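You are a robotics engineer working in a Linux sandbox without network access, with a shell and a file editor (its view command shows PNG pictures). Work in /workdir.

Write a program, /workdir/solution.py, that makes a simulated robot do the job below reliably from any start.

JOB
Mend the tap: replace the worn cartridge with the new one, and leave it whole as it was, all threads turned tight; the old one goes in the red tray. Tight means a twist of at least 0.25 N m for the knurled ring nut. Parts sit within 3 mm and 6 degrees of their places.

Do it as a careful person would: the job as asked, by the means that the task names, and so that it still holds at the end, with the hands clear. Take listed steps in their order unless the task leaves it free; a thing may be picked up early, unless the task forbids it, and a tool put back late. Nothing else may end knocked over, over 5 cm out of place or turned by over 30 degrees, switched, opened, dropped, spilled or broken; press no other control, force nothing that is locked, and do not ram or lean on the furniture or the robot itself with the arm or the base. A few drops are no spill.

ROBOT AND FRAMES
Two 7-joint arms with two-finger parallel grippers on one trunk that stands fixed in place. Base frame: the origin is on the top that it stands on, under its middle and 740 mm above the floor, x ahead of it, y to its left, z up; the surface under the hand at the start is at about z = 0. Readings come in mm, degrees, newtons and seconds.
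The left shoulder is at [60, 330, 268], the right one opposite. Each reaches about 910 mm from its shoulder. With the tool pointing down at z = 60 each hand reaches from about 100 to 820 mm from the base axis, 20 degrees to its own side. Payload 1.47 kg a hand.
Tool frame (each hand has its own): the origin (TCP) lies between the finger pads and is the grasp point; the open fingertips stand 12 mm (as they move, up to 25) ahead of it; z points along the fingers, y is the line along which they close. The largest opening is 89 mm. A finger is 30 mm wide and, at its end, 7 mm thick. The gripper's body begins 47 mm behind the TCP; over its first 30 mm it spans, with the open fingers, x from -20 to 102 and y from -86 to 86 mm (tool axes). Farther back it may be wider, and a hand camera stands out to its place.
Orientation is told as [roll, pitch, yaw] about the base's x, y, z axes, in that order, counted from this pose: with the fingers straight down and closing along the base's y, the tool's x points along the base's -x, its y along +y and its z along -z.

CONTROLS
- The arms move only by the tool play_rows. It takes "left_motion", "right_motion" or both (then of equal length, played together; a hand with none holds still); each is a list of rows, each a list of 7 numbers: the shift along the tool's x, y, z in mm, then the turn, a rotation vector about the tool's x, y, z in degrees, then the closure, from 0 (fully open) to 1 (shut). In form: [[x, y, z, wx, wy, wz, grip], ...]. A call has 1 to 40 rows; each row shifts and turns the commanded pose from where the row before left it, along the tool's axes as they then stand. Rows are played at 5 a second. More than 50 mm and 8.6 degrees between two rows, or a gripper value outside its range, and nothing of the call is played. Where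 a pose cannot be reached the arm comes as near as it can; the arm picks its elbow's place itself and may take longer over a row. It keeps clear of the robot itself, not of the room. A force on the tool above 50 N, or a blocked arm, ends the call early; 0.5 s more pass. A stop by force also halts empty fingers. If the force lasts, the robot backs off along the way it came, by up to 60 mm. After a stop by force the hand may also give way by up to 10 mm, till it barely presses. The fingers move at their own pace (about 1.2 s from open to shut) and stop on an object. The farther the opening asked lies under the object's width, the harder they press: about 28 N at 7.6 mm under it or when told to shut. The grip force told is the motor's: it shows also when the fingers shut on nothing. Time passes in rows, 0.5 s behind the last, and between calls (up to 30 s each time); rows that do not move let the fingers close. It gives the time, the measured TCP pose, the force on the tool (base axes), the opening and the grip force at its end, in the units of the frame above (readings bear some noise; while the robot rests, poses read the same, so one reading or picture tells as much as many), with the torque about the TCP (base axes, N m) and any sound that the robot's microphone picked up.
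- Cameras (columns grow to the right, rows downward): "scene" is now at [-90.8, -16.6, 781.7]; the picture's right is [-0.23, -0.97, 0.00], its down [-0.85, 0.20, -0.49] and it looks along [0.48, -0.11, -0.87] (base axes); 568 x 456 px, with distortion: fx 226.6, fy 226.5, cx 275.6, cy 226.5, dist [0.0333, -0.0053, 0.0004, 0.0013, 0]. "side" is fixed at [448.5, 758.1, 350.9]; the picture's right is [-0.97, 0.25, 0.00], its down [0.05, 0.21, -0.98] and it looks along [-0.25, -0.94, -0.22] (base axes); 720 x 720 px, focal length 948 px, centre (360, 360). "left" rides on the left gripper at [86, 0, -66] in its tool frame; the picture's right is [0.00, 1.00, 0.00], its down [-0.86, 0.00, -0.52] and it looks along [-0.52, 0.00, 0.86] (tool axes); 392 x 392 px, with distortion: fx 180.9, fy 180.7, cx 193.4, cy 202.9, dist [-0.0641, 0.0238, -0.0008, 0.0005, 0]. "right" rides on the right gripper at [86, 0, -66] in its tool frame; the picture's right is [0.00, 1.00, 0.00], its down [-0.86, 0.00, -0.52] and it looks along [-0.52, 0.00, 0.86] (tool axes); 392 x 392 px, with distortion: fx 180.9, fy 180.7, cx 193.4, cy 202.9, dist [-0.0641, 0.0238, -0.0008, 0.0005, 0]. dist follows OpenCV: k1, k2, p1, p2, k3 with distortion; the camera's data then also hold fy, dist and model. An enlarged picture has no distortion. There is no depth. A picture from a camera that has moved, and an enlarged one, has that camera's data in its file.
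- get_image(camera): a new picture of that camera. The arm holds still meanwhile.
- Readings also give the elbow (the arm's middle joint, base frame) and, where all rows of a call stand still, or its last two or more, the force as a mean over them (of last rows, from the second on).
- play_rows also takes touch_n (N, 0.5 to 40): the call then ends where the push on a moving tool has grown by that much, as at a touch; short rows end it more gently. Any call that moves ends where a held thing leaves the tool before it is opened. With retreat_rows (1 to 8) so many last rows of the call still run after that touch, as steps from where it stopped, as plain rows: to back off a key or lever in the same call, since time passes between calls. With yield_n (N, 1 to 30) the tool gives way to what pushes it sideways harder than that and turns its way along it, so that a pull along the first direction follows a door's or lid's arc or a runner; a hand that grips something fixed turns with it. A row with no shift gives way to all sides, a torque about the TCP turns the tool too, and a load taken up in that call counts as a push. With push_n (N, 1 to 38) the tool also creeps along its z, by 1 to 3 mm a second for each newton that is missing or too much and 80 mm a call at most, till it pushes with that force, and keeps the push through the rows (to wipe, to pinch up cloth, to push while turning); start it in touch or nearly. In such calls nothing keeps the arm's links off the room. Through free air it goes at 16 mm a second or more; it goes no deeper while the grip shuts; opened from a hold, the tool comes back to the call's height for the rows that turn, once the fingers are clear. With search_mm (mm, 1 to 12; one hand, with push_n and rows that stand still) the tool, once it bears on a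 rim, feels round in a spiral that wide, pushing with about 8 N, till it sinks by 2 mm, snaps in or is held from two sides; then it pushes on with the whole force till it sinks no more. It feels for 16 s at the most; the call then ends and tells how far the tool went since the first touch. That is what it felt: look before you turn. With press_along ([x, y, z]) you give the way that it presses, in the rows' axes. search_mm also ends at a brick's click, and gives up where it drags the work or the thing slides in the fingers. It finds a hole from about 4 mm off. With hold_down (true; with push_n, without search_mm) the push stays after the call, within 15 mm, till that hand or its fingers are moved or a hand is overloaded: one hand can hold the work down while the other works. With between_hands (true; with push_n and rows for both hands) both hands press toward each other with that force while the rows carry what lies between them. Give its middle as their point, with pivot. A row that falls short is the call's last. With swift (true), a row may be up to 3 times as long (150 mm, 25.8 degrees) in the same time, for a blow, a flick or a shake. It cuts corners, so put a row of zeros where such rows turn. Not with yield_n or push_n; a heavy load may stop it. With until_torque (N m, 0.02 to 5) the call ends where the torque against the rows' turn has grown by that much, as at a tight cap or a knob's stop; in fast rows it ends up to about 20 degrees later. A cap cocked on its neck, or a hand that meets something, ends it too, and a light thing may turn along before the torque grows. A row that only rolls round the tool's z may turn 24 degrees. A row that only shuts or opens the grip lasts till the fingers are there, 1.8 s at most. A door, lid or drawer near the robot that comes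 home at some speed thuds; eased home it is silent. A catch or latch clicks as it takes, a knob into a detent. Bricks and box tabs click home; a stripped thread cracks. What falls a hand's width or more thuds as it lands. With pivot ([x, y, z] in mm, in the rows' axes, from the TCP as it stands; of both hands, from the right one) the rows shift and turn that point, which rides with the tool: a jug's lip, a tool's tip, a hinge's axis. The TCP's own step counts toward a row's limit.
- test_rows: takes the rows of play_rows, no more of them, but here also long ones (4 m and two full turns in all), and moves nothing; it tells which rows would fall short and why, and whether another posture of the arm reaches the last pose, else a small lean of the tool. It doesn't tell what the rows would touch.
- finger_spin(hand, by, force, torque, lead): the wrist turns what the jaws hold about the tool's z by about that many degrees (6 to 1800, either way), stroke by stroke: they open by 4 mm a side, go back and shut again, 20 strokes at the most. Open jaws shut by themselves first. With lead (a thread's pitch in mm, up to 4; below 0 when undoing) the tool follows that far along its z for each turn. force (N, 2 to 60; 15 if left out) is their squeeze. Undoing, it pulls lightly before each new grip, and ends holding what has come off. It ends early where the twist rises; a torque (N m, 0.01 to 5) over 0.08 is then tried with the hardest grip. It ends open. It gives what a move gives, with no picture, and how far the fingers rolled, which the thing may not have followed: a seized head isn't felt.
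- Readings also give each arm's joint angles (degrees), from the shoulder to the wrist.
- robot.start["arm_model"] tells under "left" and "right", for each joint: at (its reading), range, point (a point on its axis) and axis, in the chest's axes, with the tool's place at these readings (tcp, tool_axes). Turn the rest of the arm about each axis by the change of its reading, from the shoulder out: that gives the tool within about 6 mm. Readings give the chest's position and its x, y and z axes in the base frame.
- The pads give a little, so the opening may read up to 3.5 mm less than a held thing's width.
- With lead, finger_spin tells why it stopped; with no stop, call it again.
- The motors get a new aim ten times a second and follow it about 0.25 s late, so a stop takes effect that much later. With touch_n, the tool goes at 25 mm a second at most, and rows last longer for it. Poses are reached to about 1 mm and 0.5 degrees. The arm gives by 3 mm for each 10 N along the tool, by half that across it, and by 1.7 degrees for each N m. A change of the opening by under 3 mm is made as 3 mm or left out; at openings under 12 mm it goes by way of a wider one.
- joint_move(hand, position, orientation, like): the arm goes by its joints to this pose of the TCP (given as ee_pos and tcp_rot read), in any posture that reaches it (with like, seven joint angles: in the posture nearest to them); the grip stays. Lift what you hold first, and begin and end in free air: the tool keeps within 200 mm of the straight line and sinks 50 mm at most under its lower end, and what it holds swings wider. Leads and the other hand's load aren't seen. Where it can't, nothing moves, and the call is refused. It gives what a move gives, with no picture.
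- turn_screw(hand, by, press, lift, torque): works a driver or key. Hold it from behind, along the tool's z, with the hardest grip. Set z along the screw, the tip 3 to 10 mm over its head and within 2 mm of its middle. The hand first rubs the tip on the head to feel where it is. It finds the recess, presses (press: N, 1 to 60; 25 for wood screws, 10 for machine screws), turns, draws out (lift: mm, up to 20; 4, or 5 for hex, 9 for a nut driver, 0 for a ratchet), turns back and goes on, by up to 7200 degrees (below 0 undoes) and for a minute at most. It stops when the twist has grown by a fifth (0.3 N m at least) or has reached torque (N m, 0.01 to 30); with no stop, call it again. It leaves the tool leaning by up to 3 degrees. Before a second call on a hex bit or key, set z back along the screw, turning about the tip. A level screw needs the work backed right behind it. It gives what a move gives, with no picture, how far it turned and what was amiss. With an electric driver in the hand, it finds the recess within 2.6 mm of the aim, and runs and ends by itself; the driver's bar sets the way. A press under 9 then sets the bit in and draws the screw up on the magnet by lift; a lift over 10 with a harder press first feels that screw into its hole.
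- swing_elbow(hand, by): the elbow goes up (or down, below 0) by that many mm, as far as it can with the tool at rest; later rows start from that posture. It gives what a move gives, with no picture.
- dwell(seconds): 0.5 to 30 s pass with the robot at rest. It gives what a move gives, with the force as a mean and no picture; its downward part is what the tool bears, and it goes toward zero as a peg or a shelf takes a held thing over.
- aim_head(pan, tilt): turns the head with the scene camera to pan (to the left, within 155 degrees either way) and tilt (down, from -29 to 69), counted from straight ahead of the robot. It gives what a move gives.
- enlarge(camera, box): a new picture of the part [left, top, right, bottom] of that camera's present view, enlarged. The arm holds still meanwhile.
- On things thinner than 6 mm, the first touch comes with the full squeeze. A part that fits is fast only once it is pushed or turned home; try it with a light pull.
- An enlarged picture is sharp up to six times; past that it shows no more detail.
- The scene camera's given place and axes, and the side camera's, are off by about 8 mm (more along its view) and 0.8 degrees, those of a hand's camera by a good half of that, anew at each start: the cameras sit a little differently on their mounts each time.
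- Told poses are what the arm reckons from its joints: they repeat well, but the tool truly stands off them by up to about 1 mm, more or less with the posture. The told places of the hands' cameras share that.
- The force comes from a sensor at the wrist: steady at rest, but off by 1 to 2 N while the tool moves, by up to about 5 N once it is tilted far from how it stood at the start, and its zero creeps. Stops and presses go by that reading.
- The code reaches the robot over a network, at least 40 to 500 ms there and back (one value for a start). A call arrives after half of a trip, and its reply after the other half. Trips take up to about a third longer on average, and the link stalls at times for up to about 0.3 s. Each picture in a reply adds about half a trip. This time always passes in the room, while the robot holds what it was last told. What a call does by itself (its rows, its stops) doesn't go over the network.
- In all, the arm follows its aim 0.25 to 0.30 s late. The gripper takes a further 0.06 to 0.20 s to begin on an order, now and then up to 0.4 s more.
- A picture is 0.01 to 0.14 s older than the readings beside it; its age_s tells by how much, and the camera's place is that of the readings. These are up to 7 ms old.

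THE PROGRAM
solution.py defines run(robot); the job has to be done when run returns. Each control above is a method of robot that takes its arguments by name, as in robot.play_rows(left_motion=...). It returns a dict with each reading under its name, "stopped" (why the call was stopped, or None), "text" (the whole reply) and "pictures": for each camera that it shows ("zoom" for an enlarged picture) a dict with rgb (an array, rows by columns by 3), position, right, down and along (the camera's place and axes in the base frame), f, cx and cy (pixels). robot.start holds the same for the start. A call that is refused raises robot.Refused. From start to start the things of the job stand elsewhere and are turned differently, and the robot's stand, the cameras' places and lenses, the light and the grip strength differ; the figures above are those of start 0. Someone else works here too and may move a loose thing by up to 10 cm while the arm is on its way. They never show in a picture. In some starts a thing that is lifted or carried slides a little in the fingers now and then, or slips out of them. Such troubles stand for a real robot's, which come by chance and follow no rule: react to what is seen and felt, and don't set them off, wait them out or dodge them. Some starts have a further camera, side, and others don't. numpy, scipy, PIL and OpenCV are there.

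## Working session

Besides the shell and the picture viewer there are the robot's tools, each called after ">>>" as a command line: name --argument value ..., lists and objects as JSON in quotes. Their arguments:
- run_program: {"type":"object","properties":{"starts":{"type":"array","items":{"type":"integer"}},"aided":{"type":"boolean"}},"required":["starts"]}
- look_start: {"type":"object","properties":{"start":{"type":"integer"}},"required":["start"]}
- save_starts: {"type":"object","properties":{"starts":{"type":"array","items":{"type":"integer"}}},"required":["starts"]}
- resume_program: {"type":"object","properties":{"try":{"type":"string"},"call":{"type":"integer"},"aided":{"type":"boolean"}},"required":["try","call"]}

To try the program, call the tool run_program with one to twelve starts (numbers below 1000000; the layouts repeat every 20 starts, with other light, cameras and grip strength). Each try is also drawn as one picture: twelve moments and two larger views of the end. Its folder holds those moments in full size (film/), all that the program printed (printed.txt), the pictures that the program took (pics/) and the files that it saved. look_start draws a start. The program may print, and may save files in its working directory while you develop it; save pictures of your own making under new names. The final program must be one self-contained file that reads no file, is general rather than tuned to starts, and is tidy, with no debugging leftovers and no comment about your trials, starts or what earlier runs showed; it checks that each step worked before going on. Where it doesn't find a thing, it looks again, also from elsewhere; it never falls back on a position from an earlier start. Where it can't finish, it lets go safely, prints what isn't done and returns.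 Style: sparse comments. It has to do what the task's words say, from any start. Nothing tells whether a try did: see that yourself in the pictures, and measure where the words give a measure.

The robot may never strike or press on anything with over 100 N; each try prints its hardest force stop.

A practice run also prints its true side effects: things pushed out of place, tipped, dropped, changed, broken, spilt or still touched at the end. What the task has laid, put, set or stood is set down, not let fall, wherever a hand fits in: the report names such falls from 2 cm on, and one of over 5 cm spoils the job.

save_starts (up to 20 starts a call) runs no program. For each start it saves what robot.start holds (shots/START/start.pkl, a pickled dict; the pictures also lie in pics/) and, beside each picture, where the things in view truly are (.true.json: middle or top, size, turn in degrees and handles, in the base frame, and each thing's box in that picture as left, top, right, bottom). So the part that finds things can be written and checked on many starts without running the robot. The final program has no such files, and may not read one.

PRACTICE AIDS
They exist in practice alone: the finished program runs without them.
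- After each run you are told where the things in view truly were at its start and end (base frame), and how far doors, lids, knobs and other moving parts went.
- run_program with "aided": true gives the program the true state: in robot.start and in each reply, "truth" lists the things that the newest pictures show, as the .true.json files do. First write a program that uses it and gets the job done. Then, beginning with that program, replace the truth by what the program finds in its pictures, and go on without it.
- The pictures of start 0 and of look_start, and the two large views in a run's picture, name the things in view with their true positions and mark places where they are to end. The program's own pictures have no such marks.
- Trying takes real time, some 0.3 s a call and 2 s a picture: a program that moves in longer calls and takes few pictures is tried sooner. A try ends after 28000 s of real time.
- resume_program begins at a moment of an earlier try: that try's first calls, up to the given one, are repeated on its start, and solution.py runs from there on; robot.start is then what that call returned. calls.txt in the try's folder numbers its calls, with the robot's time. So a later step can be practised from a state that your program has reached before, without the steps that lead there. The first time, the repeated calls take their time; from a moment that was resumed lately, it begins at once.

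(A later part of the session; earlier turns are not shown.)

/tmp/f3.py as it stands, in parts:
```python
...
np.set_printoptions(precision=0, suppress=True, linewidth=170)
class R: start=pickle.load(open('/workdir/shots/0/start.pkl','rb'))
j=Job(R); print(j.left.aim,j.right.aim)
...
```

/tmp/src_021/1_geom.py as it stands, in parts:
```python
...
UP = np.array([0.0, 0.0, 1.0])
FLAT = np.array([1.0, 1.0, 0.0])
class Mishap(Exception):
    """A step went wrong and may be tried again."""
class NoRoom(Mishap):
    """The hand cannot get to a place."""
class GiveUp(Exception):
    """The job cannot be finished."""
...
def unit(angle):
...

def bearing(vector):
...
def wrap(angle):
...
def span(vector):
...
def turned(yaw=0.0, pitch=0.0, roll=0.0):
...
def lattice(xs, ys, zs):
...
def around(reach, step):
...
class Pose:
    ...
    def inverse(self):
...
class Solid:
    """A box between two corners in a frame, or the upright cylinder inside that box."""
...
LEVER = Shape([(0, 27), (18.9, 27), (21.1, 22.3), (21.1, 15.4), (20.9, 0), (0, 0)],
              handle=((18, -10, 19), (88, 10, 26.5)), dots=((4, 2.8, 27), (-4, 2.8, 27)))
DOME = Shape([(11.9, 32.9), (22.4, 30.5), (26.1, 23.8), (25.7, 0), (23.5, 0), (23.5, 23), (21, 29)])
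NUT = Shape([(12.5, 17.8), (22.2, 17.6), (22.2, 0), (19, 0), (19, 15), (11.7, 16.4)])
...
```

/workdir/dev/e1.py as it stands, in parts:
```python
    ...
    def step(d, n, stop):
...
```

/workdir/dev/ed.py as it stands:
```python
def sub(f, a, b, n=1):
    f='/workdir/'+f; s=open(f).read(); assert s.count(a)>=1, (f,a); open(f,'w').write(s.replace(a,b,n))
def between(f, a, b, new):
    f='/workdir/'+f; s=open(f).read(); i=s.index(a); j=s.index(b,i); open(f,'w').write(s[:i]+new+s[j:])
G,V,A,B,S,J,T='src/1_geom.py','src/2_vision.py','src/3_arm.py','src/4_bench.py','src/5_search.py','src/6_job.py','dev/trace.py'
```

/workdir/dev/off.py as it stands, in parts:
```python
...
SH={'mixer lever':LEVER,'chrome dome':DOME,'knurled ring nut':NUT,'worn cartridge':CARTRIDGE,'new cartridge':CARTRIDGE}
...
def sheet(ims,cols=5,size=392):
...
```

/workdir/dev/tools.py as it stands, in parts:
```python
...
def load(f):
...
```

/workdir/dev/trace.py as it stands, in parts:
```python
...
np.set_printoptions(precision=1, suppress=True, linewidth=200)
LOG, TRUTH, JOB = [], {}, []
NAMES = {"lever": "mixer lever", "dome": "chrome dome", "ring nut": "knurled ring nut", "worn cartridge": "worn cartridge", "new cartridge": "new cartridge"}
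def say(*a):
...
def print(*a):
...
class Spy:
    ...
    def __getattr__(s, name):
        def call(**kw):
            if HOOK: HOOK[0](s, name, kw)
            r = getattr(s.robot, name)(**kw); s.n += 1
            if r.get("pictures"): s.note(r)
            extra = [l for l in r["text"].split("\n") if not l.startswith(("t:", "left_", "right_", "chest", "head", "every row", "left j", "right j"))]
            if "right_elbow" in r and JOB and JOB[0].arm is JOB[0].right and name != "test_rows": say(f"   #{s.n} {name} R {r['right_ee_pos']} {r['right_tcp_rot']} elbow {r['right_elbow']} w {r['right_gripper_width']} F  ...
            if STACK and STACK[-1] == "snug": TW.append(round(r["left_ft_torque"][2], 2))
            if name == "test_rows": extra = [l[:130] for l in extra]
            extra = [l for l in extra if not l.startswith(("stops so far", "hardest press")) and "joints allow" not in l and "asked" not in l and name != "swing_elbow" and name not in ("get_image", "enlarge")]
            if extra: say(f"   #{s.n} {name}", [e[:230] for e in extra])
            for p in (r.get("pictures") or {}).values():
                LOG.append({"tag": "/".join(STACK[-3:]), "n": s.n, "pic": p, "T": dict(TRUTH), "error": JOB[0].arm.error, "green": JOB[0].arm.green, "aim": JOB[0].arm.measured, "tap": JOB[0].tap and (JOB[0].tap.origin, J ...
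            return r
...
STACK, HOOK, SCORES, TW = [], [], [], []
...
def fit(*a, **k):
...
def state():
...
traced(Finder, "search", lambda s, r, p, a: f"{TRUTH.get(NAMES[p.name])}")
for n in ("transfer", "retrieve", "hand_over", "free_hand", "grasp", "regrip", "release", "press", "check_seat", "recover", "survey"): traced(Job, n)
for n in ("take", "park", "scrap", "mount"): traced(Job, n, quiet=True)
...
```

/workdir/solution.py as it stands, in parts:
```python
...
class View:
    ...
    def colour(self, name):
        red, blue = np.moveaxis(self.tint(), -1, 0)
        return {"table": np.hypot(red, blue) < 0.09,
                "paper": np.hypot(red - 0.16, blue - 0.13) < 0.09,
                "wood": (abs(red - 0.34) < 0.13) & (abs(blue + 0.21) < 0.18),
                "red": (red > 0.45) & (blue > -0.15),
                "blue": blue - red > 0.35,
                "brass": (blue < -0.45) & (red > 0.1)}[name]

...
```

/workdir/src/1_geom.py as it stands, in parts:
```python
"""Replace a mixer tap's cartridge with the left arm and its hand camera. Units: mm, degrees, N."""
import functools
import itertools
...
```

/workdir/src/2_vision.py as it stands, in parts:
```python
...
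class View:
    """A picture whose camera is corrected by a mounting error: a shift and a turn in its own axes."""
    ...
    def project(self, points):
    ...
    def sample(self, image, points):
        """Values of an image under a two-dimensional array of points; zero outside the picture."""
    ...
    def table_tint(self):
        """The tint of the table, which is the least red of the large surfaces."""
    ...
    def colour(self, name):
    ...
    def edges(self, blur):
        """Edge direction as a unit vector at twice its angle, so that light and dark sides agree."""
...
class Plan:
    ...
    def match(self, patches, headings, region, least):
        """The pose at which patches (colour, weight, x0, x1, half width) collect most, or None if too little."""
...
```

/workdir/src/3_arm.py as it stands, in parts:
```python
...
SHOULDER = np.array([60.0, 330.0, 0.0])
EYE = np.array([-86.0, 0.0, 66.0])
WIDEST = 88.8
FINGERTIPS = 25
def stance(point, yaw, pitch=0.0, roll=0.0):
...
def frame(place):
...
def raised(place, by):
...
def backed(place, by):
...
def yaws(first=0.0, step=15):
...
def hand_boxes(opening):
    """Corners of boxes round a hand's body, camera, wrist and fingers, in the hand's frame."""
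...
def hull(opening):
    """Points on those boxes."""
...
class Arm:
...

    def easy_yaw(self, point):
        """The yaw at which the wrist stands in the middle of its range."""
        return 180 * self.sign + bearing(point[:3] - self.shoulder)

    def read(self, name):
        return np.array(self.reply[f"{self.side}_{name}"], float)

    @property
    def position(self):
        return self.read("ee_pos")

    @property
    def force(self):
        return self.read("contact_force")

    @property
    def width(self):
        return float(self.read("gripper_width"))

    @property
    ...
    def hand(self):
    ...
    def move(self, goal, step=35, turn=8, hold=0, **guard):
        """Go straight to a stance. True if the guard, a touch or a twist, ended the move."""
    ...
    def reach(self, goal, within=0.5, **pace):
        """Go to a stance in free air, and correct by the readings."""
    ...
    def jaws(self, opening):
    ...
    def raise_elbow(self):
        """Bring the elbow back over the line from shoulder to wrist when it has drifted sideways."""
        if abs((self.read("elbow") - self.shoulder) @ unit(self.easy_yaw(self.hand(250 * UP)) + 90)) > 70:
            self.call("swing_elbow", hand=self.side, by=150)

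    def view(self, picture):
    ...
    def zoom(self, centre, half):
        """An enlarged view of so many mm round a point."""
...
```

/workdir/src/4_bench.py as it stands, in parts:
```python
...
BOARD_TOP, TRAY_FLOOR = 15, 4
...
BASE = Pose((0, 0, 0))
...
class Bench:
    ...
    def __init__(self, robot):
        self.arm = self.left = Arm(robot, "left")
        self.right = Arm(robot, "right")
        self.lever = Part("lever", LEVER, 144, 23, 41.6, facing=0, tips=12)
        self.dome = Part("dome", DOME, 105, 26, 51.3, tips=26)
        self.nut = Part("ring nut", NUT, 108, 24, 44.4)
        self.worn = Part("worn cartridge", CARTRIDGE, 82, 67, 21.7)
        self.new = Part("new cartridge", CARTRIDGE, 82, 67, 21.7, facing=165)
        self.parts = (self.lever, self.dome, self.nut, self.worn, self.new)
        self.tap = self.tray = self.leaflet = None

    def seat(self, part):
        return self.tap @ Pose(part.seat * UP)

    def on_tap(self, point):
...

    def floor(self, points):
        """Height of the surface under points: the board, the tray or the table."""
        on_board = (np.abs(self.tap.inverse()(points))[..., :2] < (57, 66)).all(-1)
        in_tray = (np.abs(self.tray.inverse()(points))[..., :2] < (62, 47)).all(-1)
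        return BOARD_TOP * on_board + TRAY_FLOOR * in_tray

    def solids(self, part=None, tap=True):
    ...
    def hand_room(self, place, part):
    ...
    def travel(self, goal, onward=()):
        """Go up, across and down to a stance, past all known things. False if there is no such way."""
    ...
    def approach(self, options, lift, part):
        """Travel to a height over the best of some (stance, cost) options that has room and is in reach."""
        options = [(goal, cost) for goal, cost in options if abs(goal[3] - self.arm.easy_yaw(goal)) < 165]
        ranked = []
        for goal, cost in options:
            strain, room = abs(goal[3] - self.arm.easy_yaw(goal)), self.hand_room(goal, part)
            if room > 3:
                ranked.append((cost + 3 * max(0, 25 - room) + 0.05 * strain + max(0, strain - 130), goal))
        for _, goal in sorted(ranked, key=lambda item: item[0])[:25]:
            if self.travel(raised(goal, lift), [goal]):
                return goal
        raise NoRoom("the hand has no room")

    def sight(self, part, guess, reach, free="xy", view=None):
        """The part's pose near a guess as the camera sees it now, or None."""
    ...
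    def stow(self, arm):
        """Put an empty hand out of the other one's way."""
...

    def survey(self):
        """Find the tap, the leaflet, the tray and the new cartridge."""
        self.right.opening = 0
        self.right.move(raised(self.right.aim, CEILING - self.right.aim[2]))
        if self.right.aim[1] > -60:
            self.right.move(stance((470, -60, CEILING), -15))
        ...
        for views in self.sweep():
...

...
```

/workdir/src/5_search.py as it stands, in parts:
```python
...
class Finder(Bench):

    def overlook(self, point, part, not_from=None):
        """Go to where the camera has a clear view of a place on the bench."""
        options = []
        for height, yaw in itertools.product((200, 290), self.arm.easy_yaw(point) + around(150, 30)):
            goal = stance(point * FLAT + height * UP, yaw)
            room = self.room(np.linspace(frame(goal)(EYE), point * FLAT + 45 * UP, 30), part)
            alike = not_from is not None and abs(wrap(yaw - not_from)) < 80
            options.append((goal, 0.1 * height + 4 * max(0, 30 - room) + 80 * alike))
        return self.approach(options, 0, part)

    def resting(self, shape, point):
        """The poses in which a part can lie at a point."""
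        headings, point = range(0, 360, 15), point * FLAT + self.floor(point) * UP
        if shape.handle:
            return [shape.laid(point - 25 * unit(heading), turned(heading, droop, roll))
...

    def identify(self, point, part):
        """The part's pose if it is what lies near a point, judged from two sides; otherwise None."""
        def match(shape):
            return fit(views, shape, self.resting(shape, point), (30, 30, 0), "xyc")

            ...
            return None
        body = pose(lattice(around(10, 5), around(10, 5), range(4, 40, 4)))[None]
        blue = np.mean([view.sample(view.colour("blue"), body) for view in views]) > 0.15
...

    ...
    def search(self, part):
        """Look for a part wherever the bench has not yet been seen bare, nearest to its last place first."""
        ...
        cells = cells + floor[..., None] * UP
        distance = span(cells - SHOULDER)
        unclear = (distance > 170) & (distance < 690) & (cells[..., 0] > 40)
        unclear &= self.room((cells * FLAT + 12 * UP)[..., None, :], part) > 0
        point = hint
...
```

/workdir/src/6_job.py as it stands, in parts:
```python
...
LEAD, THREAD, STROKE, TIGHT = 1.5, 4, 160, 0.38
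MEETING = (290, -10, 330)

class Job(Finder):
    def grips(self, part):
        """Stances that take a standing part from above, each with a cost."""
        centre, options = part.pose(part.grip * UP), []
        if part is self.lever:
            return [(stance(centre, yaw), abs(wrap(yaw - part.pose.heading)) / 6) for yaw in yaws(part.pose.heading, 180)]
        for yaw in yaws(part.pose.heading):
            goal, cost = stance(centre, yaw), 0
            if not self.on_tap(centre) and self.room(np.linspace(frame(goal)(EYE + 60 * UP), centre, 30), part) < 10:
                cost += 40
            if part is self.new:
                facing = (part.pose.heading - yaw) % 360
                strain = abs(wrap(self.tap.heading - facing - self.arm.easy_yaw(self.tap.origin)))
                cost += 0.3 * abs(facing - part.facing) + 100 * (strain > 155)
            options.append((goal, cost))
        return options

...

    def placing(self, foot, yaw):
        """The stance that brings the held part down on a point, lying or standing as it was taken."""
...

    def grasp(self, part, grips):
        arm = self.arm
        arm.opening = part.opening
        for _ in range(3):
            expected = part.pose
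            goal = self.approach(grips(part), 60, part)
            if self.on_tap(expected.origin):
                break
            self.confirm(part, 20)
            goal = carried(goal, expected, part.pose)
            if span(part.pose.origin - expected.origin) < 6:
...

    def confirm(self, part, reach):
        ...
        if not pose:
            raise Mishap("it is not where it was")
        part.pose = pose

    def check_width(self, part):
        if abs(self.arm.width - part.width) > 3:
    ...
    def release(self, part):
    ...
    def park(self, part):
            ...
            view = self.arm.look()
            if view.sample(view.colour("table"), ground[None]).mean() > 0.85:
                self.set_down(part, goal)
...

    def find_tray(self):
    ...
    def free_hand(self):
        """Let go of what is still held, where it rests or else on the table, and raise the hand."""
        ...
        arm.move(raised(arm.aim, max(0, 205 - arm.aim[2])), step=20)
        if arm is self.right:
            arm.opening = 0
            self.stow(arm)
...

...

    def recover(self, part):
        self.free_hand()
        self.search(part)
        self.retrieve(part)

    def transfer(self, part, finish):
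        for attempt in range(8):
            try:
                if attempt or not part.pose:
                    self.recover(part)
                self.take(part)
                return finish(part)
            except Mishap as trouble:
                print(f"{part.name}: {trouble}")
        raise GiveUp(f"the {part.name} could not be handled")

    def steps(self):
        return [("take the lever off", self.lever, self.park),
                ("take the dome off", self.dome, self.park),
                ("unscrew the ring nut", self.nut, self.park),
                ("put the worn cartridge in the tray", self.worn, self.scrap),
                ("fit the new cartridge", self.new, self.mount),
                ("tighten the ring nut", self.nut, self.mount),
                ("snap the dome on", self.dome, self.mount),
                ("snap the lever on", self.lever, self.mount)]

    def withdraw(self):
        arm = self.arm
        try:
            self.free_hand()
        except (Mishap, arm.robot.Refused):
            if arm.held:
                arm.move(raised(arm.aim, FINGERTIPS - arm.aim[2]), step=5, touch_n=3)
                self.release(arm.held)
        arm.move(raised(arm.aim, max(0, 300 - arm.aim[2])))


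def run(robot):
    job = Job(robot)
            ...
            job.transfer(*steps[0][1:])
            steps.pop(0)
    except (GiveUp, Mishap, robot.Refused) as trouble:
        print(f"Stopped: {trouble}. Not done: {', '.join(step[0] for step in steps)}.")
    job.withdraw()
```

```bash
cd /workdir && grep -l "left the tool" runs/*/log.txt runs/*/printed.txt 2>/dev/null | head -20; for f in $(grep -l "left the tool" runs/*/log.txt); do echo "== $f"; grep -v test_rows $f | grep -B2 -A2 -m2 "left the tool" | cut -c1-260; done 2>/dev/null | head -70
cat > /tmp/g3.py <<'E'
exec(open('/workdir/dev/off.py').read())
L=pickle.load(open('/workdir/runs/023_start1/log.pkl','rb'))
ims=[]
for i,e in enumerate(L):
    if 150<e['n']<181 and e['kind']=='get_image' and len(ims)<8:
        g=e['green'] if e['green'] is not None else View(e['pic'],np.zeros(6),0).table_tint()
        v=View(e['pic'],e['error'],g); print(e['n'],g*100,L[3]['green']*100)
        im=e['pic']['rgb'].copy(); ims.append(im.copy()); im[v.colour('table')]=(0,90,0)
        for u in v.project(Pose(e['aim'][:3]*[1,1,0],turned(e['aim'][3]))(lattice((-25,0,25),(-45,0,45),[0]))): cv2.circle(im,tuple(np.int32(u)),2,(255,0,255),-1)
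        ims.append(im)
sheet(ims[::2]+ims[1::2],4,300)
E
python3 /tmp/g3.py
```

```text
runs/014_start10/log.txt
runs/014_start3/log.txt
runs/014_start5/log.txt
runs/014_start7/log.txt
runs/014_start8/log.txt
runs/015_start8/log.txt
runs/016_start14/log.txt
runs/018_start11/log.txt
runs/019_start6/log.txt
runs/019_start8/log.txt
runs/019_start9/log.txt
runs/020_start2/log.txt
runs/020_start3/log.txt
runs/020_start4/log.txt
runs/020_start5/log.txt
runs/020_start8/log.txt
runs/020_start9/log.txt
runs/013_start2/printed.txt
runs/018_start11/printed.txt
runs/019_start6/printed.txt
== runs/014_start10/log.txt
grip mixer lever: t=59.9 pos=[220.2 200.4 167.4] rpy=[0.1 0.2 0.1] cz=167.0 F=[3.5 4.8 0.3] T=[ 0.   -0.01 -0.03] w=41.6 gf=27.1  
pull mixer lever k=1 peak=1.3 moved=3.3: t=63.4 pos=[220.1 200.7 170.7] rpy=[0.  0.2 0.2] cz=170.6 F=[ 0.  -0.1 -0.6] T=[ 0.02 -0.03 -0.01] w=41.6 gf=27.1  ['heard: pop']
!!LOST mixer lever: t=65.0 pos=[219.7 199.3 197.8] rpy=[-0.1  0.1  0.2] cz=197.8 F=[-0.1 -0.1  0.2] T=[ 0.02 -0.02 -0.01] w=9.2 gf=1.7  ['stopped in row 3 (left hand): the held thing left the tool; the commanded pose is now the measured one']
mixer lever spot (array([310.,  40.,  23.]), 90, 35.347428301144525)
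mixer lever: in hand [ 120.88 -176.37  198.32] yaw -67 tilt 0
--
knurled ring nut spot (array([350., 120.,  24.]), 60, 27.39488223348468)
knurled ring nut: in hand [-0.   -2.64 23.74] yaw 90 tilt 1
!!travel: t=225.1 pos=[258.  178.  141.4] rpy=[ 1.3 -1.  10.9] cz=141.4 F=[ 1.2 -0.4  0.5] T=[ 0.07 -0.1  -0.03] w=26.4 gf=0.8  ["left hand out of reach, approached as far as the arm can: row 3 (row 3: the arm would meet the robot's body; short by 7.0 mm and 3
!!short: t=226.0 pos=[261.5 175.6 138. ] rpy=[ 1.3 -1.  10.9] cz=38.0 F=[ 0.1 -0.2  0.6] T=[0.04 0.01 0.02] w=0.0 gf=20.5  ["left hand out of reach, approached as far as the arm can: row 1 (row 1: the arm would meet the robot's body; short by 25.0 mm and 0.0 d
knurled ring nut: in hand [36.59 31.22 26.08] yaw -60 tilt 0 0.0
== runs/014_start3/log.txt
knurled ring nut spot (array([410.,  10.,  24.]), 90, 34.89126980808303)
knurled ring nut: in hand [ 5.87 -0.62 35.37] yaw 9 tilt 2
!!travel: t=439.7 pos=[222.8 119.2 165.3] rpy=[ 1.1 -1.2  3.8] cz=165.3 F=[-0.7 -0.9  0. ] T=[ 0.11 -0.09 -0.01] w=33.8 gf=0.1  ["left hand out of reach, approached as far as the arm can: row 4 (row 4: the arm would meet the robot's body; short by 20.0 mm and 
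!!short: t=440.9 pos=[224.  118.1 164.4] rpy=[ 1.  -1.2  3.8] cz=38.0 F=[-0.2 -0.3  0.2] T=[ 0.04 -0.03  0.01] w=0.0 gf=22.7  ["left hand out of reach, approached as far as the arm can: row 1 (row 1: the arm would meet the robot's body; short by 30.0 mm and 0.
knurled ring nut: in hand [52.12 30.36 51.91] yaw 125 tilt 21 0.0
== runs/014_start5/log.txt
knurled ring nut: in hand [ 0.06  0.57 24.1 ] yaw 90 tilt 0
!!travel: t=211.4 pos=[198.3 150.8 154.6] rpy=[ 0.3  0.7 10.6] cz=207.0 F=[-19.7   4.8   0.9] T=[ 0.1   0.4  -0.11] w=43.7 gf=27.6  ['left hand out of reach, approached as far as the arm can: row 5 (row 5: joint 2, 7 at its end (1 is at the shoulder); short by
!!short: t=212.3 pos=[205.2 151.7 144.4] rpy=[ 0.   0.  10.2] cz=144.4 F=[2.5 0.9 0.8] T=[ 0.03  0.05 -0.02] w=11.7 gf=2.0  ['left hand out of reach, approached as far as the arm can: row 1 (row 1: joint 2, 7 at its end (1 is at the shoulder); short by 24.0 mm
knurled ring nut: in hand [38.25  3.12 23.4 ] yaw 8 tilt 6 11.7
  down at 118.5 expected 24
== runs/014_start7/log.txt
!!short: t=226.8 pos=[154.4 140.  137. ] rpy=[  2.4   0.7 -10.1] cz=137.0 F=[0.9 8.4 0.4] T=[ 0.02 -0.04  0.12] w=69.5 gf=4.1  ['left hand out of reach, approached as far as the arm can: row 3 (row 3: joint 2, 7 at its end (1 is at the shoulder); short by 12.0
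pull old k=11 peak=35.7 moved=10.3: t=246.4 pos=[159.3 151.2 150.6] rpy=[ 3.3  1.9 -9. ] cz=161.9 F=[  2.8  18.9 -19. ] T=[0.2  0.18 0.25] w=43.5 gf=26.5  ['stops so far: 1, the hardest at 90 N']
!!LOST worn cartridge: t=247.4 pos=[160.5 149.4 161.3] rpy=[ 3.7  1.  -9.6] cz=161.3 F=[ 0.6 14.9  5.5] T=[ 0.32 -0.1   0.06] w=20.3 gf=27.6  ['stops so far: 1, the hardest at 90 N', 'stopped in row 1 (left hand): the held thing left the tool; the commanded po
!!travel: t=250.0 pos=[129.7  58.7 278.2] rpy=[ 2.   0.4 -7.4] cz=326.3 F=[0.2 0.6 0.2] T=[-0.08  0.02 -0.01] w=0.0 gf=22.7  ["left hand out of reach, approached as far as the arm can: row 3 (row 3: the arm would meet the robot's body; short by 9.0 mm and 0.0 
!!short: t=251.3 pos=[131.5  63.3 187.3] rpy=[ 2.   0.9 -7.8] cz=120.0 F=[ 0.2 -0.2  0. ] T=[0.02 0.01 0.  ] w=0.0 gf=22.0  ['left hand out of reach, approached as far as the arm can: row 3 (row 3: joint 2, 7 at its end (1 is at the shoulder); short by 13.0 mm
== runs/014_start8/log.txt
chrome dome spot (array([230.,  30.,  26.]), 0, 33.468622052270916)
chrome dome: in hand [-1.4  0.9 25.8] yaw -0 tilt 0
!!travel: t=91.9 pos=[228.8  29.3 209.9] rpy=[ 0.2 -0.2  0.2] cz=209.9 F=[-0.3  0.1  0.2] T=[-0.02 -0.03 -0.01] w=31.3 gf=1.0  ['heard: thud', 'stopped in row 7 (left hand): the held thing left the tool; the commanded pose is now the measured one']
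!!short: t=93.7 pos=[229.6  28.9  57.2] rpy=[0.6 0.  0.2] cz=57.2 F=[-0.7  1.3  3.4] T=[-0.04  0.04  0.  ] w=5.7 gf=0.1  ['stops so far: 1, the hardest at 131 N', 'stopped in row 5 (left hand): the force on the tool passed its limit at 131 N (the readings are 
chrome dome: in hand [-22.32 -24.58  56.95] yaw -55 tilt 178 5.7
== runs/015_start8/log.txt
chrome dome spot (array([210.,  30.,  26.]), 120, 43.3289485249651)
chrome dome: in hand [-1.  -0.5 25.9] yaw 180 tilt 0
!!travel: t=94.5 pos=[216.6  50.5 211.3] rpy=[  0.   -0.1 125.7] cz=211.3 F=[-0.3  0.1 -0.1] T=[-0.03 -0.02 -0.01] w=31.9 gf=1.4  ['heard: thud', 'stopped in row 8 (left hand): the held thing left the tool; the commanded pose is now the measured one']
[ 31.  -32.1  26.6 146.1  15.4  64.   -7.2]
!!LOST chrome dome: t=94.5 pos=[216.6  50.5 211.3] rpy=[  0.   -0.1 125.7] cz=211.3 F=[-0.3  0.1 -0.1] T=[-0.03 -0.02 -0.01] w=31.9 gf=1.4  ['heard: thud', 'stopped in row 8 (left hand): the held thing left the tool; the commanded pose is now the measured one'
!! {'chrome dome', 'centre': [428.0, 48.0, 26.0], 'yaw': 114.0, 'tilt': 111, 'foot_top_z': [-12.0, 65.0]}
!!EXC ], yaw, **kw)
== runs/016_start14/log.txt
knurled ring nut yaw 140 room 44
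knurled ring nut: in hand [ 0.06 -0.7  26.  ] yaw 0 tilt 0 43.5 27.0
!!LOST knurled ring nut: t=352.0 pos=[449.6   7.5  60.7] rpy=[ -0.3   0.2 139.9] cz=60.7 F=[-0.3 -0.1 -0.4] T=[ 0.01 -0.04  0.  ] w=23.0 gf=1.6  ['stopped in row 1 (left hand): the held thing left the tool; the commanded pose is now the measured one']
!! {'knurled ring nut', 'centre': [432.0, 17.0, 9.0], 'yaw': 18.0, 'tilt': 0, 'foot_top_z': [0.0, 18.0]}
!! {'knurled ring nut', 'centre': [432.0, 17.0, 9.0], 'yaw': 18.0, 'tilt': 0, 'foot_top_z': [0.0, 18.0]}
== runs/018_start11/log.txt
   #381 play_rows ["left joints allow a turn about the tool's z of: [230.0, -220.0]", 'heard: snap']
      bear  to 158.9 dF [-7.8  7.1 29.9] #381 t=597 at [270.2 100.1 163.1 134.9   0.2] F=[-8.1  7.4 30.4] w=24.8 
   #382 play_rows ["left joints allow a turn about the tool's z of: [230.0, -220.0]", 'stopped in row 3 (left hand): the held thing left the tool; the commanded pose is now the measured one']
    press RAISED Mishap('stopped in row 3 (left hand): the held thing left the tool; the commanded pose is now the measured one') #382 t=598 at [270.  100.4 172.8 135.    0.3] F=[-0.1  0.5  0.5] w=25.9 []
!! dome: stopped in row 3 (left hand): the held thing left the tool; the commanded pose is now the measured one
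  recover RAISED GiveUp('no recovery yet') #382 t=598 at [270.  100.4 172.8 135.    0.3] F=[-0.1  0.5  0.5] w=25.9 []
== runs/019_start6/log.txt
      sight ring nut [0.89] [199.7 -50.7   0. ] 50.1 err [-0.3  0.3  0. ] 
    grasp ring nut #276 t=393 at [200.  -50.9  24.   95.1  -0.3] F=[ 0.6 -1.1 -0.4] w=45.2 
   #277 play_rows ['stopped in row 5 (left hand): the held thing left the tool; the commanded pose is now the measured one']
  take RAISED Mishap('stopped in row 5 (left hand): the held thing left the tool; the commanded pose is now the measured one') #277 t=394 at [199.8 -50.2  53.8  95.1  -0.2] F=[ 0.6 -1.  -0.5] w=22.0 [0.89]
!! ring nut: stopped in row 5 (left hand): the held thing left the tool; the commanded pose is now the measured one
  recover RAISED GiveUp('no recovery yet') #277 t=394 at [199.8 -50.2  53.8  95.1  -0.2] F=[ 0.6 -1.  -0.5] w=22.0 []
== runs/019_start8/log.txt
      sight dome [0.63] [271.9 249.1 174.2] -179.9 err [ 0.9 -0.9  0.2] 
    inspect dome hold [ -0.5   0.  -26.5] 14.9 err [ 0.9 -0.9  0.2] 
   #99 play_rows ['heard: thud', 'stopped in row 4 (left hand): the held thing left the tool; the commanded pose is now the measured one']
    approach RAISED Mishap('stopped in row 4 (left hand): the held thing left the tool; the commanded pose is now the measured one') #99 t=127 at [490.5  49.7 148.1 177.   -0.3] F=[0.3 0.7 0.5] w=14.1 []
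!! dome: stopped in row 4 (left hand): the held thing left the tool; the commanded pose is now the measured one
160 [-23.2 -20.8] [-21.5 -18. ]
165 [-23.2 -20.8] [-21.5 -18. ]
170 [-23.2 -20.8] [-21.5 -18. ]
175 [-23.2 -20.8] [-21.5 -18. ]
```

View /tmp/a.png

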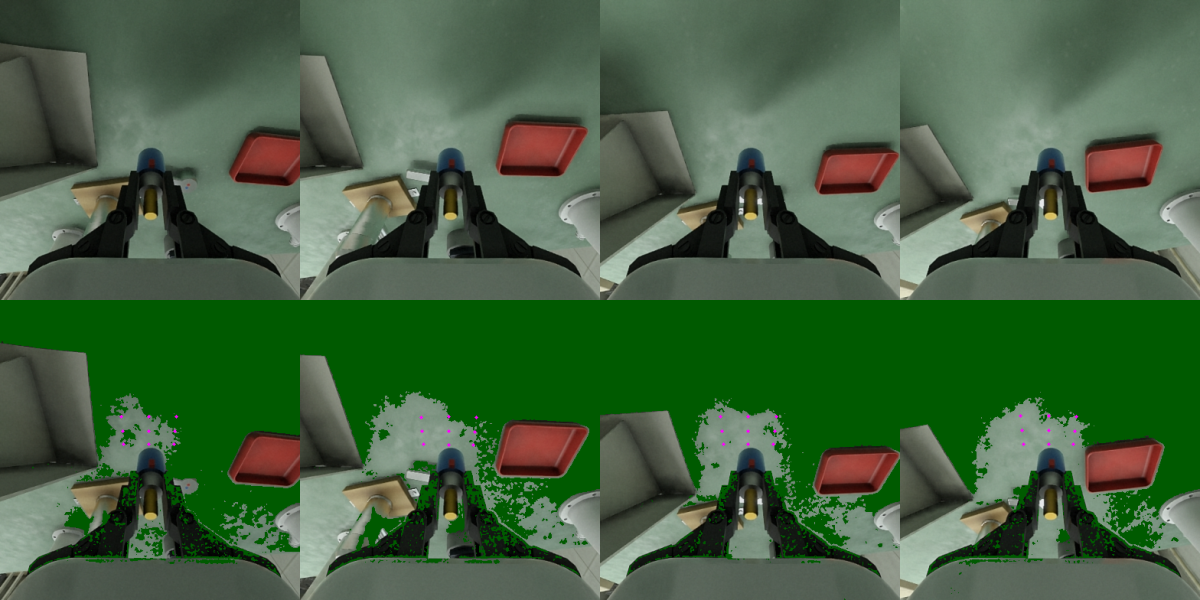

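```bash
cd /workdir && python3 - <<'E'
exec(open('/workdir/dev/ed.py').read())
# bench
sub(B,'''    def seat(self, part):''','''    @property
    def other(self):
        return self.right if self.arm is self.left else self.left

    def seat(self, part):''')
sub(B,'''    def floor(self, points):
        """Height of the surface under points: the board, the tray or the table."""
        on_board = (np.abs(self.tap.inverse()(points))[..., :2] < (57, 66)).all(-1)
        in_tray = (np.abs(self.tray.inverse()(points))[..., :2] < (62, 47)).all(-1)
        return BOARD_TOP * on_board + TRAY_FLOOR * in_tray
''','''    def in_tray(self, points):
        return (np.abs(self.tray.inverse()(points))[..., :2] < (62, 47)).all(-1)

    def floor(self, points):
        """Height of the surface under points: the board, the tray or the table."""
        on_board = (np.abs(self.tap.inverse()(points))[..., :2] < (57, 66)).all(-1)
        return BOARD_TOP * on_board + TRAY_FLOOR * self.in_tray(points)
''')
between(B,'        options = [(goal, cost) for goal, cost in options if','        for _, goal in sorted(ranked','''        ranked = []
        for goal, cost in options:
            strain = abs(goal[3] - self.arm.easy_yaw(goal))
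            if strain < 165 and span(frame(goal)(WRIST) - self.arm.shoulder) < REACH:
                room = self.hand_room(goal, part)
                if room > 3:
                    ranked.append((cost + 3 * max(0, 25 - room) + 0.05 * strain + max(0, strain - 130), goal))
''')
sub(A,'EYE = np.array([-86.0, 0.0, 66.0])\n','EYE, WRIST = np.array([-86.0, 0.0, 66.0]), 250 * UP\nREACH = 690\n')
sub(A,'self.hand(250 * UP)','self.hand(WRIST)')
sub(B,'''    def survey(self):''','''    def use(self, arm):
        if arm is not self.arm:
            self.stow(self.arm)
            self.arm = arm

    def survey(self):''')
# search
between(S,'    def overlook','    def resting','''    def overlook(self, point, part, not_from=None):
        """Go to where the camera has a clear view of a place on the bench."""
        options = []
        for height, aside, yaw in itertools.product((200, 290), (0, -200, 200), range(0, 360, 30)):
            place = point * FLAT + height * UP + aside * unit(yaw + 90)
            goal = stance(place, self.arm.easy_yaw(place) + wrap(yaw - self.arm.easy_yaw(place)))
            eye = frame(goal)(EYE)
            room = self.room(np.linspace(eye, point * FLAT + 45 * UP, 30), part)
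            alike = not_from is not None and span(eye - not_from) < 110
            far = max(0, span(place - self.arm.shoulder) - 600)
            options.append((goal, 0.1 * height + 0.2 * abs(aside) + 4 * max(0, 30 - room) + 80 * alike + far))
        return self.approach(options, 0, part)

''')
between(S,'        def match(shape):','        body = pose(','''        def match(shape, free="xyc"):
            return fit(views, shape, self.resting(shape, point), (30, 30, 0), free)

        views = [self.arm.zoom(point + 15 * UP, 85)]
        self.overlook(point, part, not_from=views[0].eye)
        views.append(self.arm.zoom(point + 15 * UP, 85))
        pose, score = match(part.shape)
        leaning, leaning_score = match(part.shape, "xyzabc")
        if leaning_score > max(0.55, score + 0.1):
            pose, score = leaning, leaning_score
        if score < 0.45 or any(match(shape)[1] > score for shape in {LEVER, DOME, NUT} - {part.shape}):
            return None
''')
sub(S,'''        distance = span(cells - SHOULDER)
        unclear = (distance > 170) & (distance < 690) & (cells[..., 0] > 40)
''','''        unclear = (cells[..., 0] > 40) & (span(cells - hint) < 450)
''')
# job
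between(J,'        if part is self.lever:\n            point, choices','    def placing','''        if part is self.lever:
            points, choices = pose([(62, 0, 23), (0, 0, 23)][:1 + standing]), yaws(pose.heading, 180)
        else:
            points = pose([(part.grip if standing else min(15, part.shape.height / 2)) * UP])
            choices = yaws(bearing(axis), 180 if lying else 15)
        points[:, 2] = np.maximum(points[:, 2] + 8 * (not standing), self.floor(points) + FINGERTIPS + 2)
        goals = [stance(point + 0.15 * abs(pitch) * UP, yaw, pitch)
                 for point in points for yaw in choices for pitch in (0, 22, -22)]
        return [(goal, abs(goal[4])) for goal in goals if not lying or self.meetings(part, frame(goal).inverse() @ pose)]

''')
sub(J,'''            raise Mishap("it is not where it was")
        part.pose = pose
''','''            raise Mishap("it is not where it was")
        if self.arm is self.left:
            part.pose = pose
''')
sub(J,'''            if view.sample(view.colour("table"), ground[None]).mean() > 0.85:''','''            bare = view.colour("table") | (span(view.edges(2.5)) < 0.03)
            if view.sample(bare, ground[None]).mean() > 0.85:''')
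between(J,'        if arm is self.right:\n            arm.opening = 0','    def recover','''
    def free_hands(self):
        for arm in (self.arm, self.other):
            if arm is self.arm or arm.held:
                self.use(arm)
                self.free_hand()
        self.stow(self.right)
        self.arm = self.left

    def meetings(self, part, hold):
        """Stances of both hands in which the other one takes a part so held from its top, best first."""
        pairs, side = [], self.other.sign
        for turn in range(0, 360, 180 if part is self.lever else 15):
            grip = Pose(part.grip * UP, turned(turn))
            taker = hold @ grip
            gap = min(Solid(BASE, *box).gap(taker(hull(part.opening))).min() for box in hand_boxes(part.width))
            for pitch in around(45, 15):
                take = stance(MEETING * [1, side, 1], 180 * side, pitch, 90 * side)
                giver = frame(take) @ taker.inverse()
                if gap > 3 and abs(giver.axes[2, 0]) < 0.82 and giver.tilt < 115:
                    roll, tilt, yaw = Rotation.from_matrix(giver.axes).as_euler("xyz", degrees=True)
                    easy = self.arm.easy_yaw(giver.origin)
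                    cost = 10 * max(0, 15 - gap) + abs(pitch) + abs(tilt) + giver.tilt + 0.3 * abs(wrap(yaw - easy))
                    pairs.append((cost, stance(giver.origin, easy + wrap(yaw - easy), tilt, roll), take, grip))
        return [pair[1:] for pair in sorted(pairs, key=lambda pair: pair[0])]

    def hand_over(self, part):
        """Pass a fallen part to the other hand, so that this one holds it from its top."""
        giver, taker = self.arm, self.other
        for give, take, grip in self.meetings(part, giver.hold)[:8]:
            if self.hand_room(backed(give, 40), part) > 20 and self.travel(give, [backed(give, 40)]):
                break
        else:
            raise NoRoom("it cannot be passed to the other hand")
        giver.reach(give)
        self.arm, taker.opening = taker, part.opening
        if not self.travel(backed(take, 90), [take]):
            raise NoRoom("the other hand cannot get at it")
        if not taker.move(take, step=10, touch_n=6):
            taker.reach(take)
            taker.jaws(0)
        if abs(taker.width - part.width) > 3:
            taker.jaws(part.opening)
            taker.move(backed(take, 90), step=15)
            raise Mishap("the other hand did not get it")
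        taker.held, taker.hold, giver.held = part, grip.inverse(), None
        giver.jaws(giver.width + 20)
        giver.move(backed(give, 40), step=15)
        taker.move(backed(take, 90), step=15)
        self.stow(giver)

    def is_handy(self, part):
        """Whether the part stands where the left hand can take it from above."""
        near = 200 < span(part.pose.origin - self.left.shoulder) < 650 or self.on_tap(part.pose.origin)
        return near and part.pose.tilt < 5 and max(self.hand_room(goal, part) for goal, _ in self.grips(part)) > 3

    def retrieve(self, part):
        """Stand a part on its foot in a free place."""
        try:
            self.grasp(part, self.awkward_grips)
        except NoRoom:
            self.use(self.right)
            self.grasp(part, self.awkward_grips)
        if self.arm.width < 4:
            raise Mishap("the hand missed it")
        self.arm.move(raised(self.arm.aim, 40), step=7)
        if part.pose.tilt > 45:
            self.hand_over(part)

''')
between(J,'    def recover','    def steps','''    def recover(self, part):
        for _ in range(4):
            self.free_hands()
            self.search(part)
            if self.is_handy(part):
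                return
            self.retrieve(part)
        raise Mishap("it does not stand")

    def transfer(self, part, finish):
        for attempt in range(8):
            try:
                if attempt or not part.pose:
                    self.recover(part)
                self.take(part)
                return finish(part)
            except Mishap as trouble:
                print(f"{part.name}: {trouble}")
                if isinstance(trouble, NoRoom) and part is self.worn and self.is_scrapped():
                    return self.free_hands()
        raise GiveUp(f"the {part.name} could not be handled")

    def is_scrapped(self):
        part = self.worn
        return part.pose and part not in (self.left.held, self.right.held) and self.in_tray(part.pose(20 * UP))

    def check_scrap(self):
        part = self.worn
        self.overlook(part.pose.origin, part)
        self.find_tray()
        self.overlook(part.pose.origin, part)
        if not self.sight(part, part.pose, (10, 10, 0)):
            self.search(part)
        if not self.is_scrapped():
            part.pose = None
            self.transfer(part, self.scrap)

''')
sub(J,'MEETING = (290, -10, 330)','MEETING = np.array([290.0, 10.0, 330.0])')
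sub(J,'''        arm = self.arm
        try:
            self.free_hand()
        except (Mishap, arm.robot.Refused):
            if arm.held:
                arm.move(raised(arm.aim, FINGERTIPS - arm.aim[2]), step=5, touch_n=3)
                self.release(arm.held)
        arm.move(raised(arm.aim, max(0, 300 - arm.aim[2])))
''','''        """Leave both hands empty and high over the bench."""
        if self.left.held or self.right.held:
            with contextlib.suppress(*self.troubles):
                self.free_hands()
        for self.arm in (self.left, self.right):
            arm = self.arm
            with contextlib.suppress(*self.troubles):
                arm.aim = arm.measured
                if arm.held:
                    arm.move(raised(arm.aim, -arm.aim[2]), step=5, touch_n=3)
                    self.release(arm.held)
                arm.move(raised(arm.aim, max(0, 300 - arm.aim[2])))
''')
sub(G,'import functools','import contextlib\nimport functools')
sub(B,'''        self.right = Arm(robot, "right")
''','''        self.right = Arm(robot, "right")
        self.troubles = (Mishap, GiveUp, robot.Refused)
''')
sub(J,'''            steps.pop(0)
    except (GiveUp, Mishap, robot.Refused) as trouble:
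        print(f"Stopped: {trouble}. Not done: {', '.join(step[0] for step in steps)}.")''','''            steps.pop(0)
        job.check_scrap()
    except job.troubles as trouble:
        undone = ", ".join(step[0] for step in steps) or "check that the worn cartridge is in the tray"
        print(f"Stopped: {trouble}. Not done: {undone}.")''')
sub(T,'"free_hand", ','"free_hands", "check_scrap", ')
sub(T,'''if "right_elbow" in r and JOB''','''if VERBOSE and "right_elbow" in r and JOB''')
sub(T,'LOG, TRUTH, JOB = [], {}, []','LOG, TRUTH, JOB, VERBOSE = [], {}, [], False')
E
cat > dev/drop.py <<'E'

# test: let a carried part go at a random moment, as a slip would
RNG, DROP = [], {"left": None, "count": 0}
def dropper(spy, name, kw):
    if name != "play_rows" or not JOB: return
    if not RNG: RNG.append(np.random.default_rng(zlib.crc32(np.round(spy.start["left_ee_pos"], 1).tobytes()) + SEED))
    job = JOB[0]; arm = job.left; rng = RNG[0]
    if "left_motion" not in kw or not arm.held or any(s.split(":")[0] in ("unscrew", "tighten", "regrip", "bear", "recover", "snug") for s in STACK) or arm.opening > 0 or "until_torque" in kw:
        return
    rows = kw["left_motion"]
    if DROP.get("step") is not STEP[0]:
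        DROP["step"] = STEP[0]; DROP["left"] = rng.uniform(5, 380) if rng.random() < CHANCE else None
    if DROP["left"] is None or max(abs(r[5]) for r in rows) > 7.5 and max(np.linalg.norm(r[:3]) for r in rows) < 1: return
    for k, row in enumerate(rows):
        DROP["left"] -= np.linalg.norm(row[:3]) * (np.linalg.norm(row[:3]) > 1.9)
        if DROP["left"] < 0:
            DROP["left"] = None; DROP["count"] += 1
            g = 1 - (arm.width + 9) / WIDEST
            r = spy.robot.play_rows(left_motion=rows[:k + 1] + [[0, 0, 0, 0, 0, 0, g], [0, 0, 0, 0, 0, 0, g], [0, 0, 0, 0, 0, 0, g], [0, 0, 0, 0, 0, 0, 1]], **{a: b for a, b in kw.items() if a != "left_motion"})
            spy.n += 1; arm.reply = {**arm.reply, **r}; arm.aim = arm.measured
            say("#### DROP", arm.held.name, "/".join(STACK), state())
            raise Mishap("the held thing left the tool")
HOOK.append(dropper)
STEP, SEED, CHANCE = [None], 0, 0.5
_transfer = Job.transfer
def transfer(self, *a):
    STEP[0] = object(); return _transfer(self, *a)
Job.transfer = transfer
E
./mk dev/trace.py dev/drop.py; python3 /tmp/f3.py | head -3
cat > /tmp/g5.py <<'E'
exec(open('/workdir/dev/off.py').read())
A,B=[],[]
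for f in sorted(glob.glob('/workdir/runs/02[0-3]*/log.pkl')):
    L=pickle.load(open(f,'rb'))
    for e in L:
        if e['kind']!='get_image': continue
        g=View(e['pic'],np.zeros(6),0).table_tint(); v=View(e['pic'],e['error'],g)
        bare=v.colour('table')|(span(v.edges(2.5))<0.03)
        if re.search('park[^/]*$',e['tag']) if (re:=__import__('re')) else 0:
            G=Pose(e['aim'][:3]*[1,1,0],turned(e['aim'][3]))(lattice(around(25,5),around(45,5),[0]))[None]
            A.append((v.sample(v.colour('table'),G).mean(),v.sample(bare,G).mean()))
        if 'search' in e['tag']:
            for n,t in e['T'].items():
                if n in SH and t['foot_top_z'][0]<1 and span(np.array(t['centre'])-e['aim'][:3])<60:
                    G=Pose(np.array(t['centre'])*[1,1,0],turned(e['aim'][3]))(lattice(around(25,5),around(45,5),[0]))[None]
                    B.append((n[:8],round(float(v.sample(v.colour('table'),G).mean()),2),round(float(v.sample(bare,G).mean()),2)))
A=np.array(A); print(np.sort(A[:,0])[:25]*100, np.sort(A[:,1])[:10]*100,len(A)); print(sorted(B,key=lambda b:-b[2])[:14],len(B))
E
python3 /tmp/g5.py
```

```text
[15.3 18.  24.1 26.4 26.6 28.2 43.8 46.6 46.7 49.5 61.4 62.2 62.9 66.7 67.  67.1 69.8 71.4 72.3 72.6 75.6 78.4 79.4 80.4 81.3] [31.2 35.7 37.  40.  40.8 42.4 54.2 55.4 57.7 63.9] 59
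[('new cart', 0.74, 0.74), ('new cart', 0.73, 0.73), ('new cart', 0.72, 0.73), ('new cart', 0.73, 0.73), ('new cart', 0.73, 0.73), ('new cart', 0.73, 0.73), ('new cart', 0.72, 0.72), ('mixer le', 0.69, 0.7), ('new cart', 0.69, 0.69), ('new cart', 0.69, 0.69), ('new cart', 0.69, 0.69), ('mixer le', 0.65, 0.66), ('chrome d', 0.64, 0.64), ('chrome d', 0.64, 0.64)] 57Traceback (most recent call last):
  File "/tmp/f3.py", line 5, in <module>
    j=Job(R); print(j.left.aim,j.right.aim)
  File "<string>", line 37, in __init__
AttributeError: type object 'R' has no attribute 'Refused'
```

```bash
cd /workdir && sed -i "s/^class R: start=/class R: Refused=KeyError; start=/" /tmp/f3.py && python3 /tmp/f3.py | head -5; cat > /tmp/g5.py <<'E'
exec(open('/workdir/dev/off.py').read())
import re
A,B=[],[]; TH=(0,0.03,0.06,0.1,0.15,0.2,0.3)
for f in sorted(glob.glob('/workdir/runs/02[0-3]*/log.pkl')):
    L=pickle.load(open(f,'rb'))
    for e in L:
        if e['kind']!='get_image': continue
        g=View(e['pic'],np.zeros(6),0).table_tint(); v=View(e['pic'],e['error'],g)
        m=lambda G:[v.sample(v.colour('table')|(span(v.edges(2.5))<t),G).mean() for t in TH]
        if re.search('park[^/]*$',e['tag']):
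            G=Pose(e['aim'][:3]*[1,1,0],turned(e['aim'][3]))(lattice(around(25,5),around(45,5),[0]))[None]
            A.append(m(G))
        if 'search' in e['tag']:
            for n,t in e['T'].items():
                if n in SH and t['foot_top_z'][0]<1 and span(np.array(t['centre'])-e['aim'][:3])<60:
                    G=Pose(np.array(t['centre'])*[1,1,0],turned(e['aim'][3]))(lattice(around(25,5),around(45,5),[0]))[None]
                    B.append(m(G))
A=np.array(A);B=np.array(B)
for i,t in enumerate(TH): print(t,np.sort(A[:,i])[:10]*100,'|',np.sort(B[:,i])[-6:]*100)
E
python3 /tmp/g5.py
```

```text
[359. 156. 344.   0.   0.   0.] [ 374. -116.  384.    0.    0.   -0.]
ring nut 180 [27.  0.  0.] 0.0 24 [290.  23. 330. 180. -45.  90.] [ 290.  -10.  330. -180.   45.  -90.] [27.  0.  0.]
ring nut 180 [30.  0. 22.] 22.0 24 [290.  26. 330. 219. -53.  57.] [ 290.  -10.  330. -180.   30.  -90.] [30.  0. 22.]
ring nut 180 [ 30.   0. -22.] 22.0 24 [290.  26. 330. 141.  53.  57.] [ 290.  -10.  330. -180.  -30.  -90.] [ 30.   0. -22.]
ring nut 90 [ 34.  40. -22.] 22.0 7 [290.   5. 341. 270. -22.   0.] [ 290.  -10.  330. -180.    0.  -90.] [ 33.  40. -22.]
0 [15.3 18.  24.1 26.4 26.6 28.2 43.8 46.6 46.7 49.5] | [72.5 72.7 72.8 73.1 73.5 73.7]
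0.03 [31.2 35.7 37.  40.  40.8 42.4 54.2 55.4 57.7 63.9] | [72.6 72.7 72.8 73.1 73.5 73.7]
0.06 [47.9 53.5 55.2 57.6 58.4 59.2 65.3 66.4 68.  69.3] | [72.9 73.1 73.2 73.3 73.9 74. ]
0.1 [65.4 70.1 70.5 75.1 75.7 75.7 76.7 77.3 79.4 79.7] | [73.5 73.6 73.6 73.7 74.1 74.2]
0.15 [80.  80.5 82.7 86.9 87.5 88.1 88.2 88.4 89.1 89.1] | [74.5 74.7 74.9 74.9 75.1 76.9]
0.2 [87.9 88.  89.2 91.6 91.7 92.9 93.6 93.8 93.9 93.9] | [76.3 76.4 76.8 77.1 78.  81.7]
0.3 [94.7 95.4 95.6 95.7 96.2 96.9 97.1 97.6 97.7 97.8] | [79.4 81.1 81.3 81.5 82.6 90.2]
```

```bash
cd /workdir && python3 - <<'E'
exec(open('/workdir/dev/ed.py').read())
sub(J,'span(view.edges(2.5)) < 0.03','span(view.edges(2.5)) < 0.2')
sub(V,'"table": np.hypot(red, blue) < 0.09','"table": np.hypot(red - 0.02, blue - 0.01) < 0.09')
E
./mk dev/trace.py dev/drop.py; grep -n "edges(2.5)" solution.py; sed -n '/def free_hand/,/def meetings/p' src/6_job.py
```

```text
1037:            bare = view.colour("table") | (span(view.edges(2.5)) < 0.2)
    def free_hand(self):
        """Let go of what is still held, where it rests or else on the table, and raise the hand."""
        arm, part = self.arm, self.arm.held
        arm.aim = arm.measured
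        arm.rest(8)
        if part:
            pose = arm.hand @ arm.hold
            ground = part.seat if self.on_tap(pose.origin) else self.floor(pose.origin)
            if arm.width > 3 and part.shape.corners(pose)[:, 2].min() > ground + 8:
                self.park(part)
            else:
                self.release(part)
        arm.move(raised(arm.aim, max(0, 205 - arm.aim[2])), step=20)

    def free_hands(self):
        for arm in (self.arm, self.other):
            if arm is self.arm or arm.held:
                self.use(arm)
                self.free_hand()
        self.stow(self.right)
        self.arm = self.left

    def meetings(self, part, hold):
```

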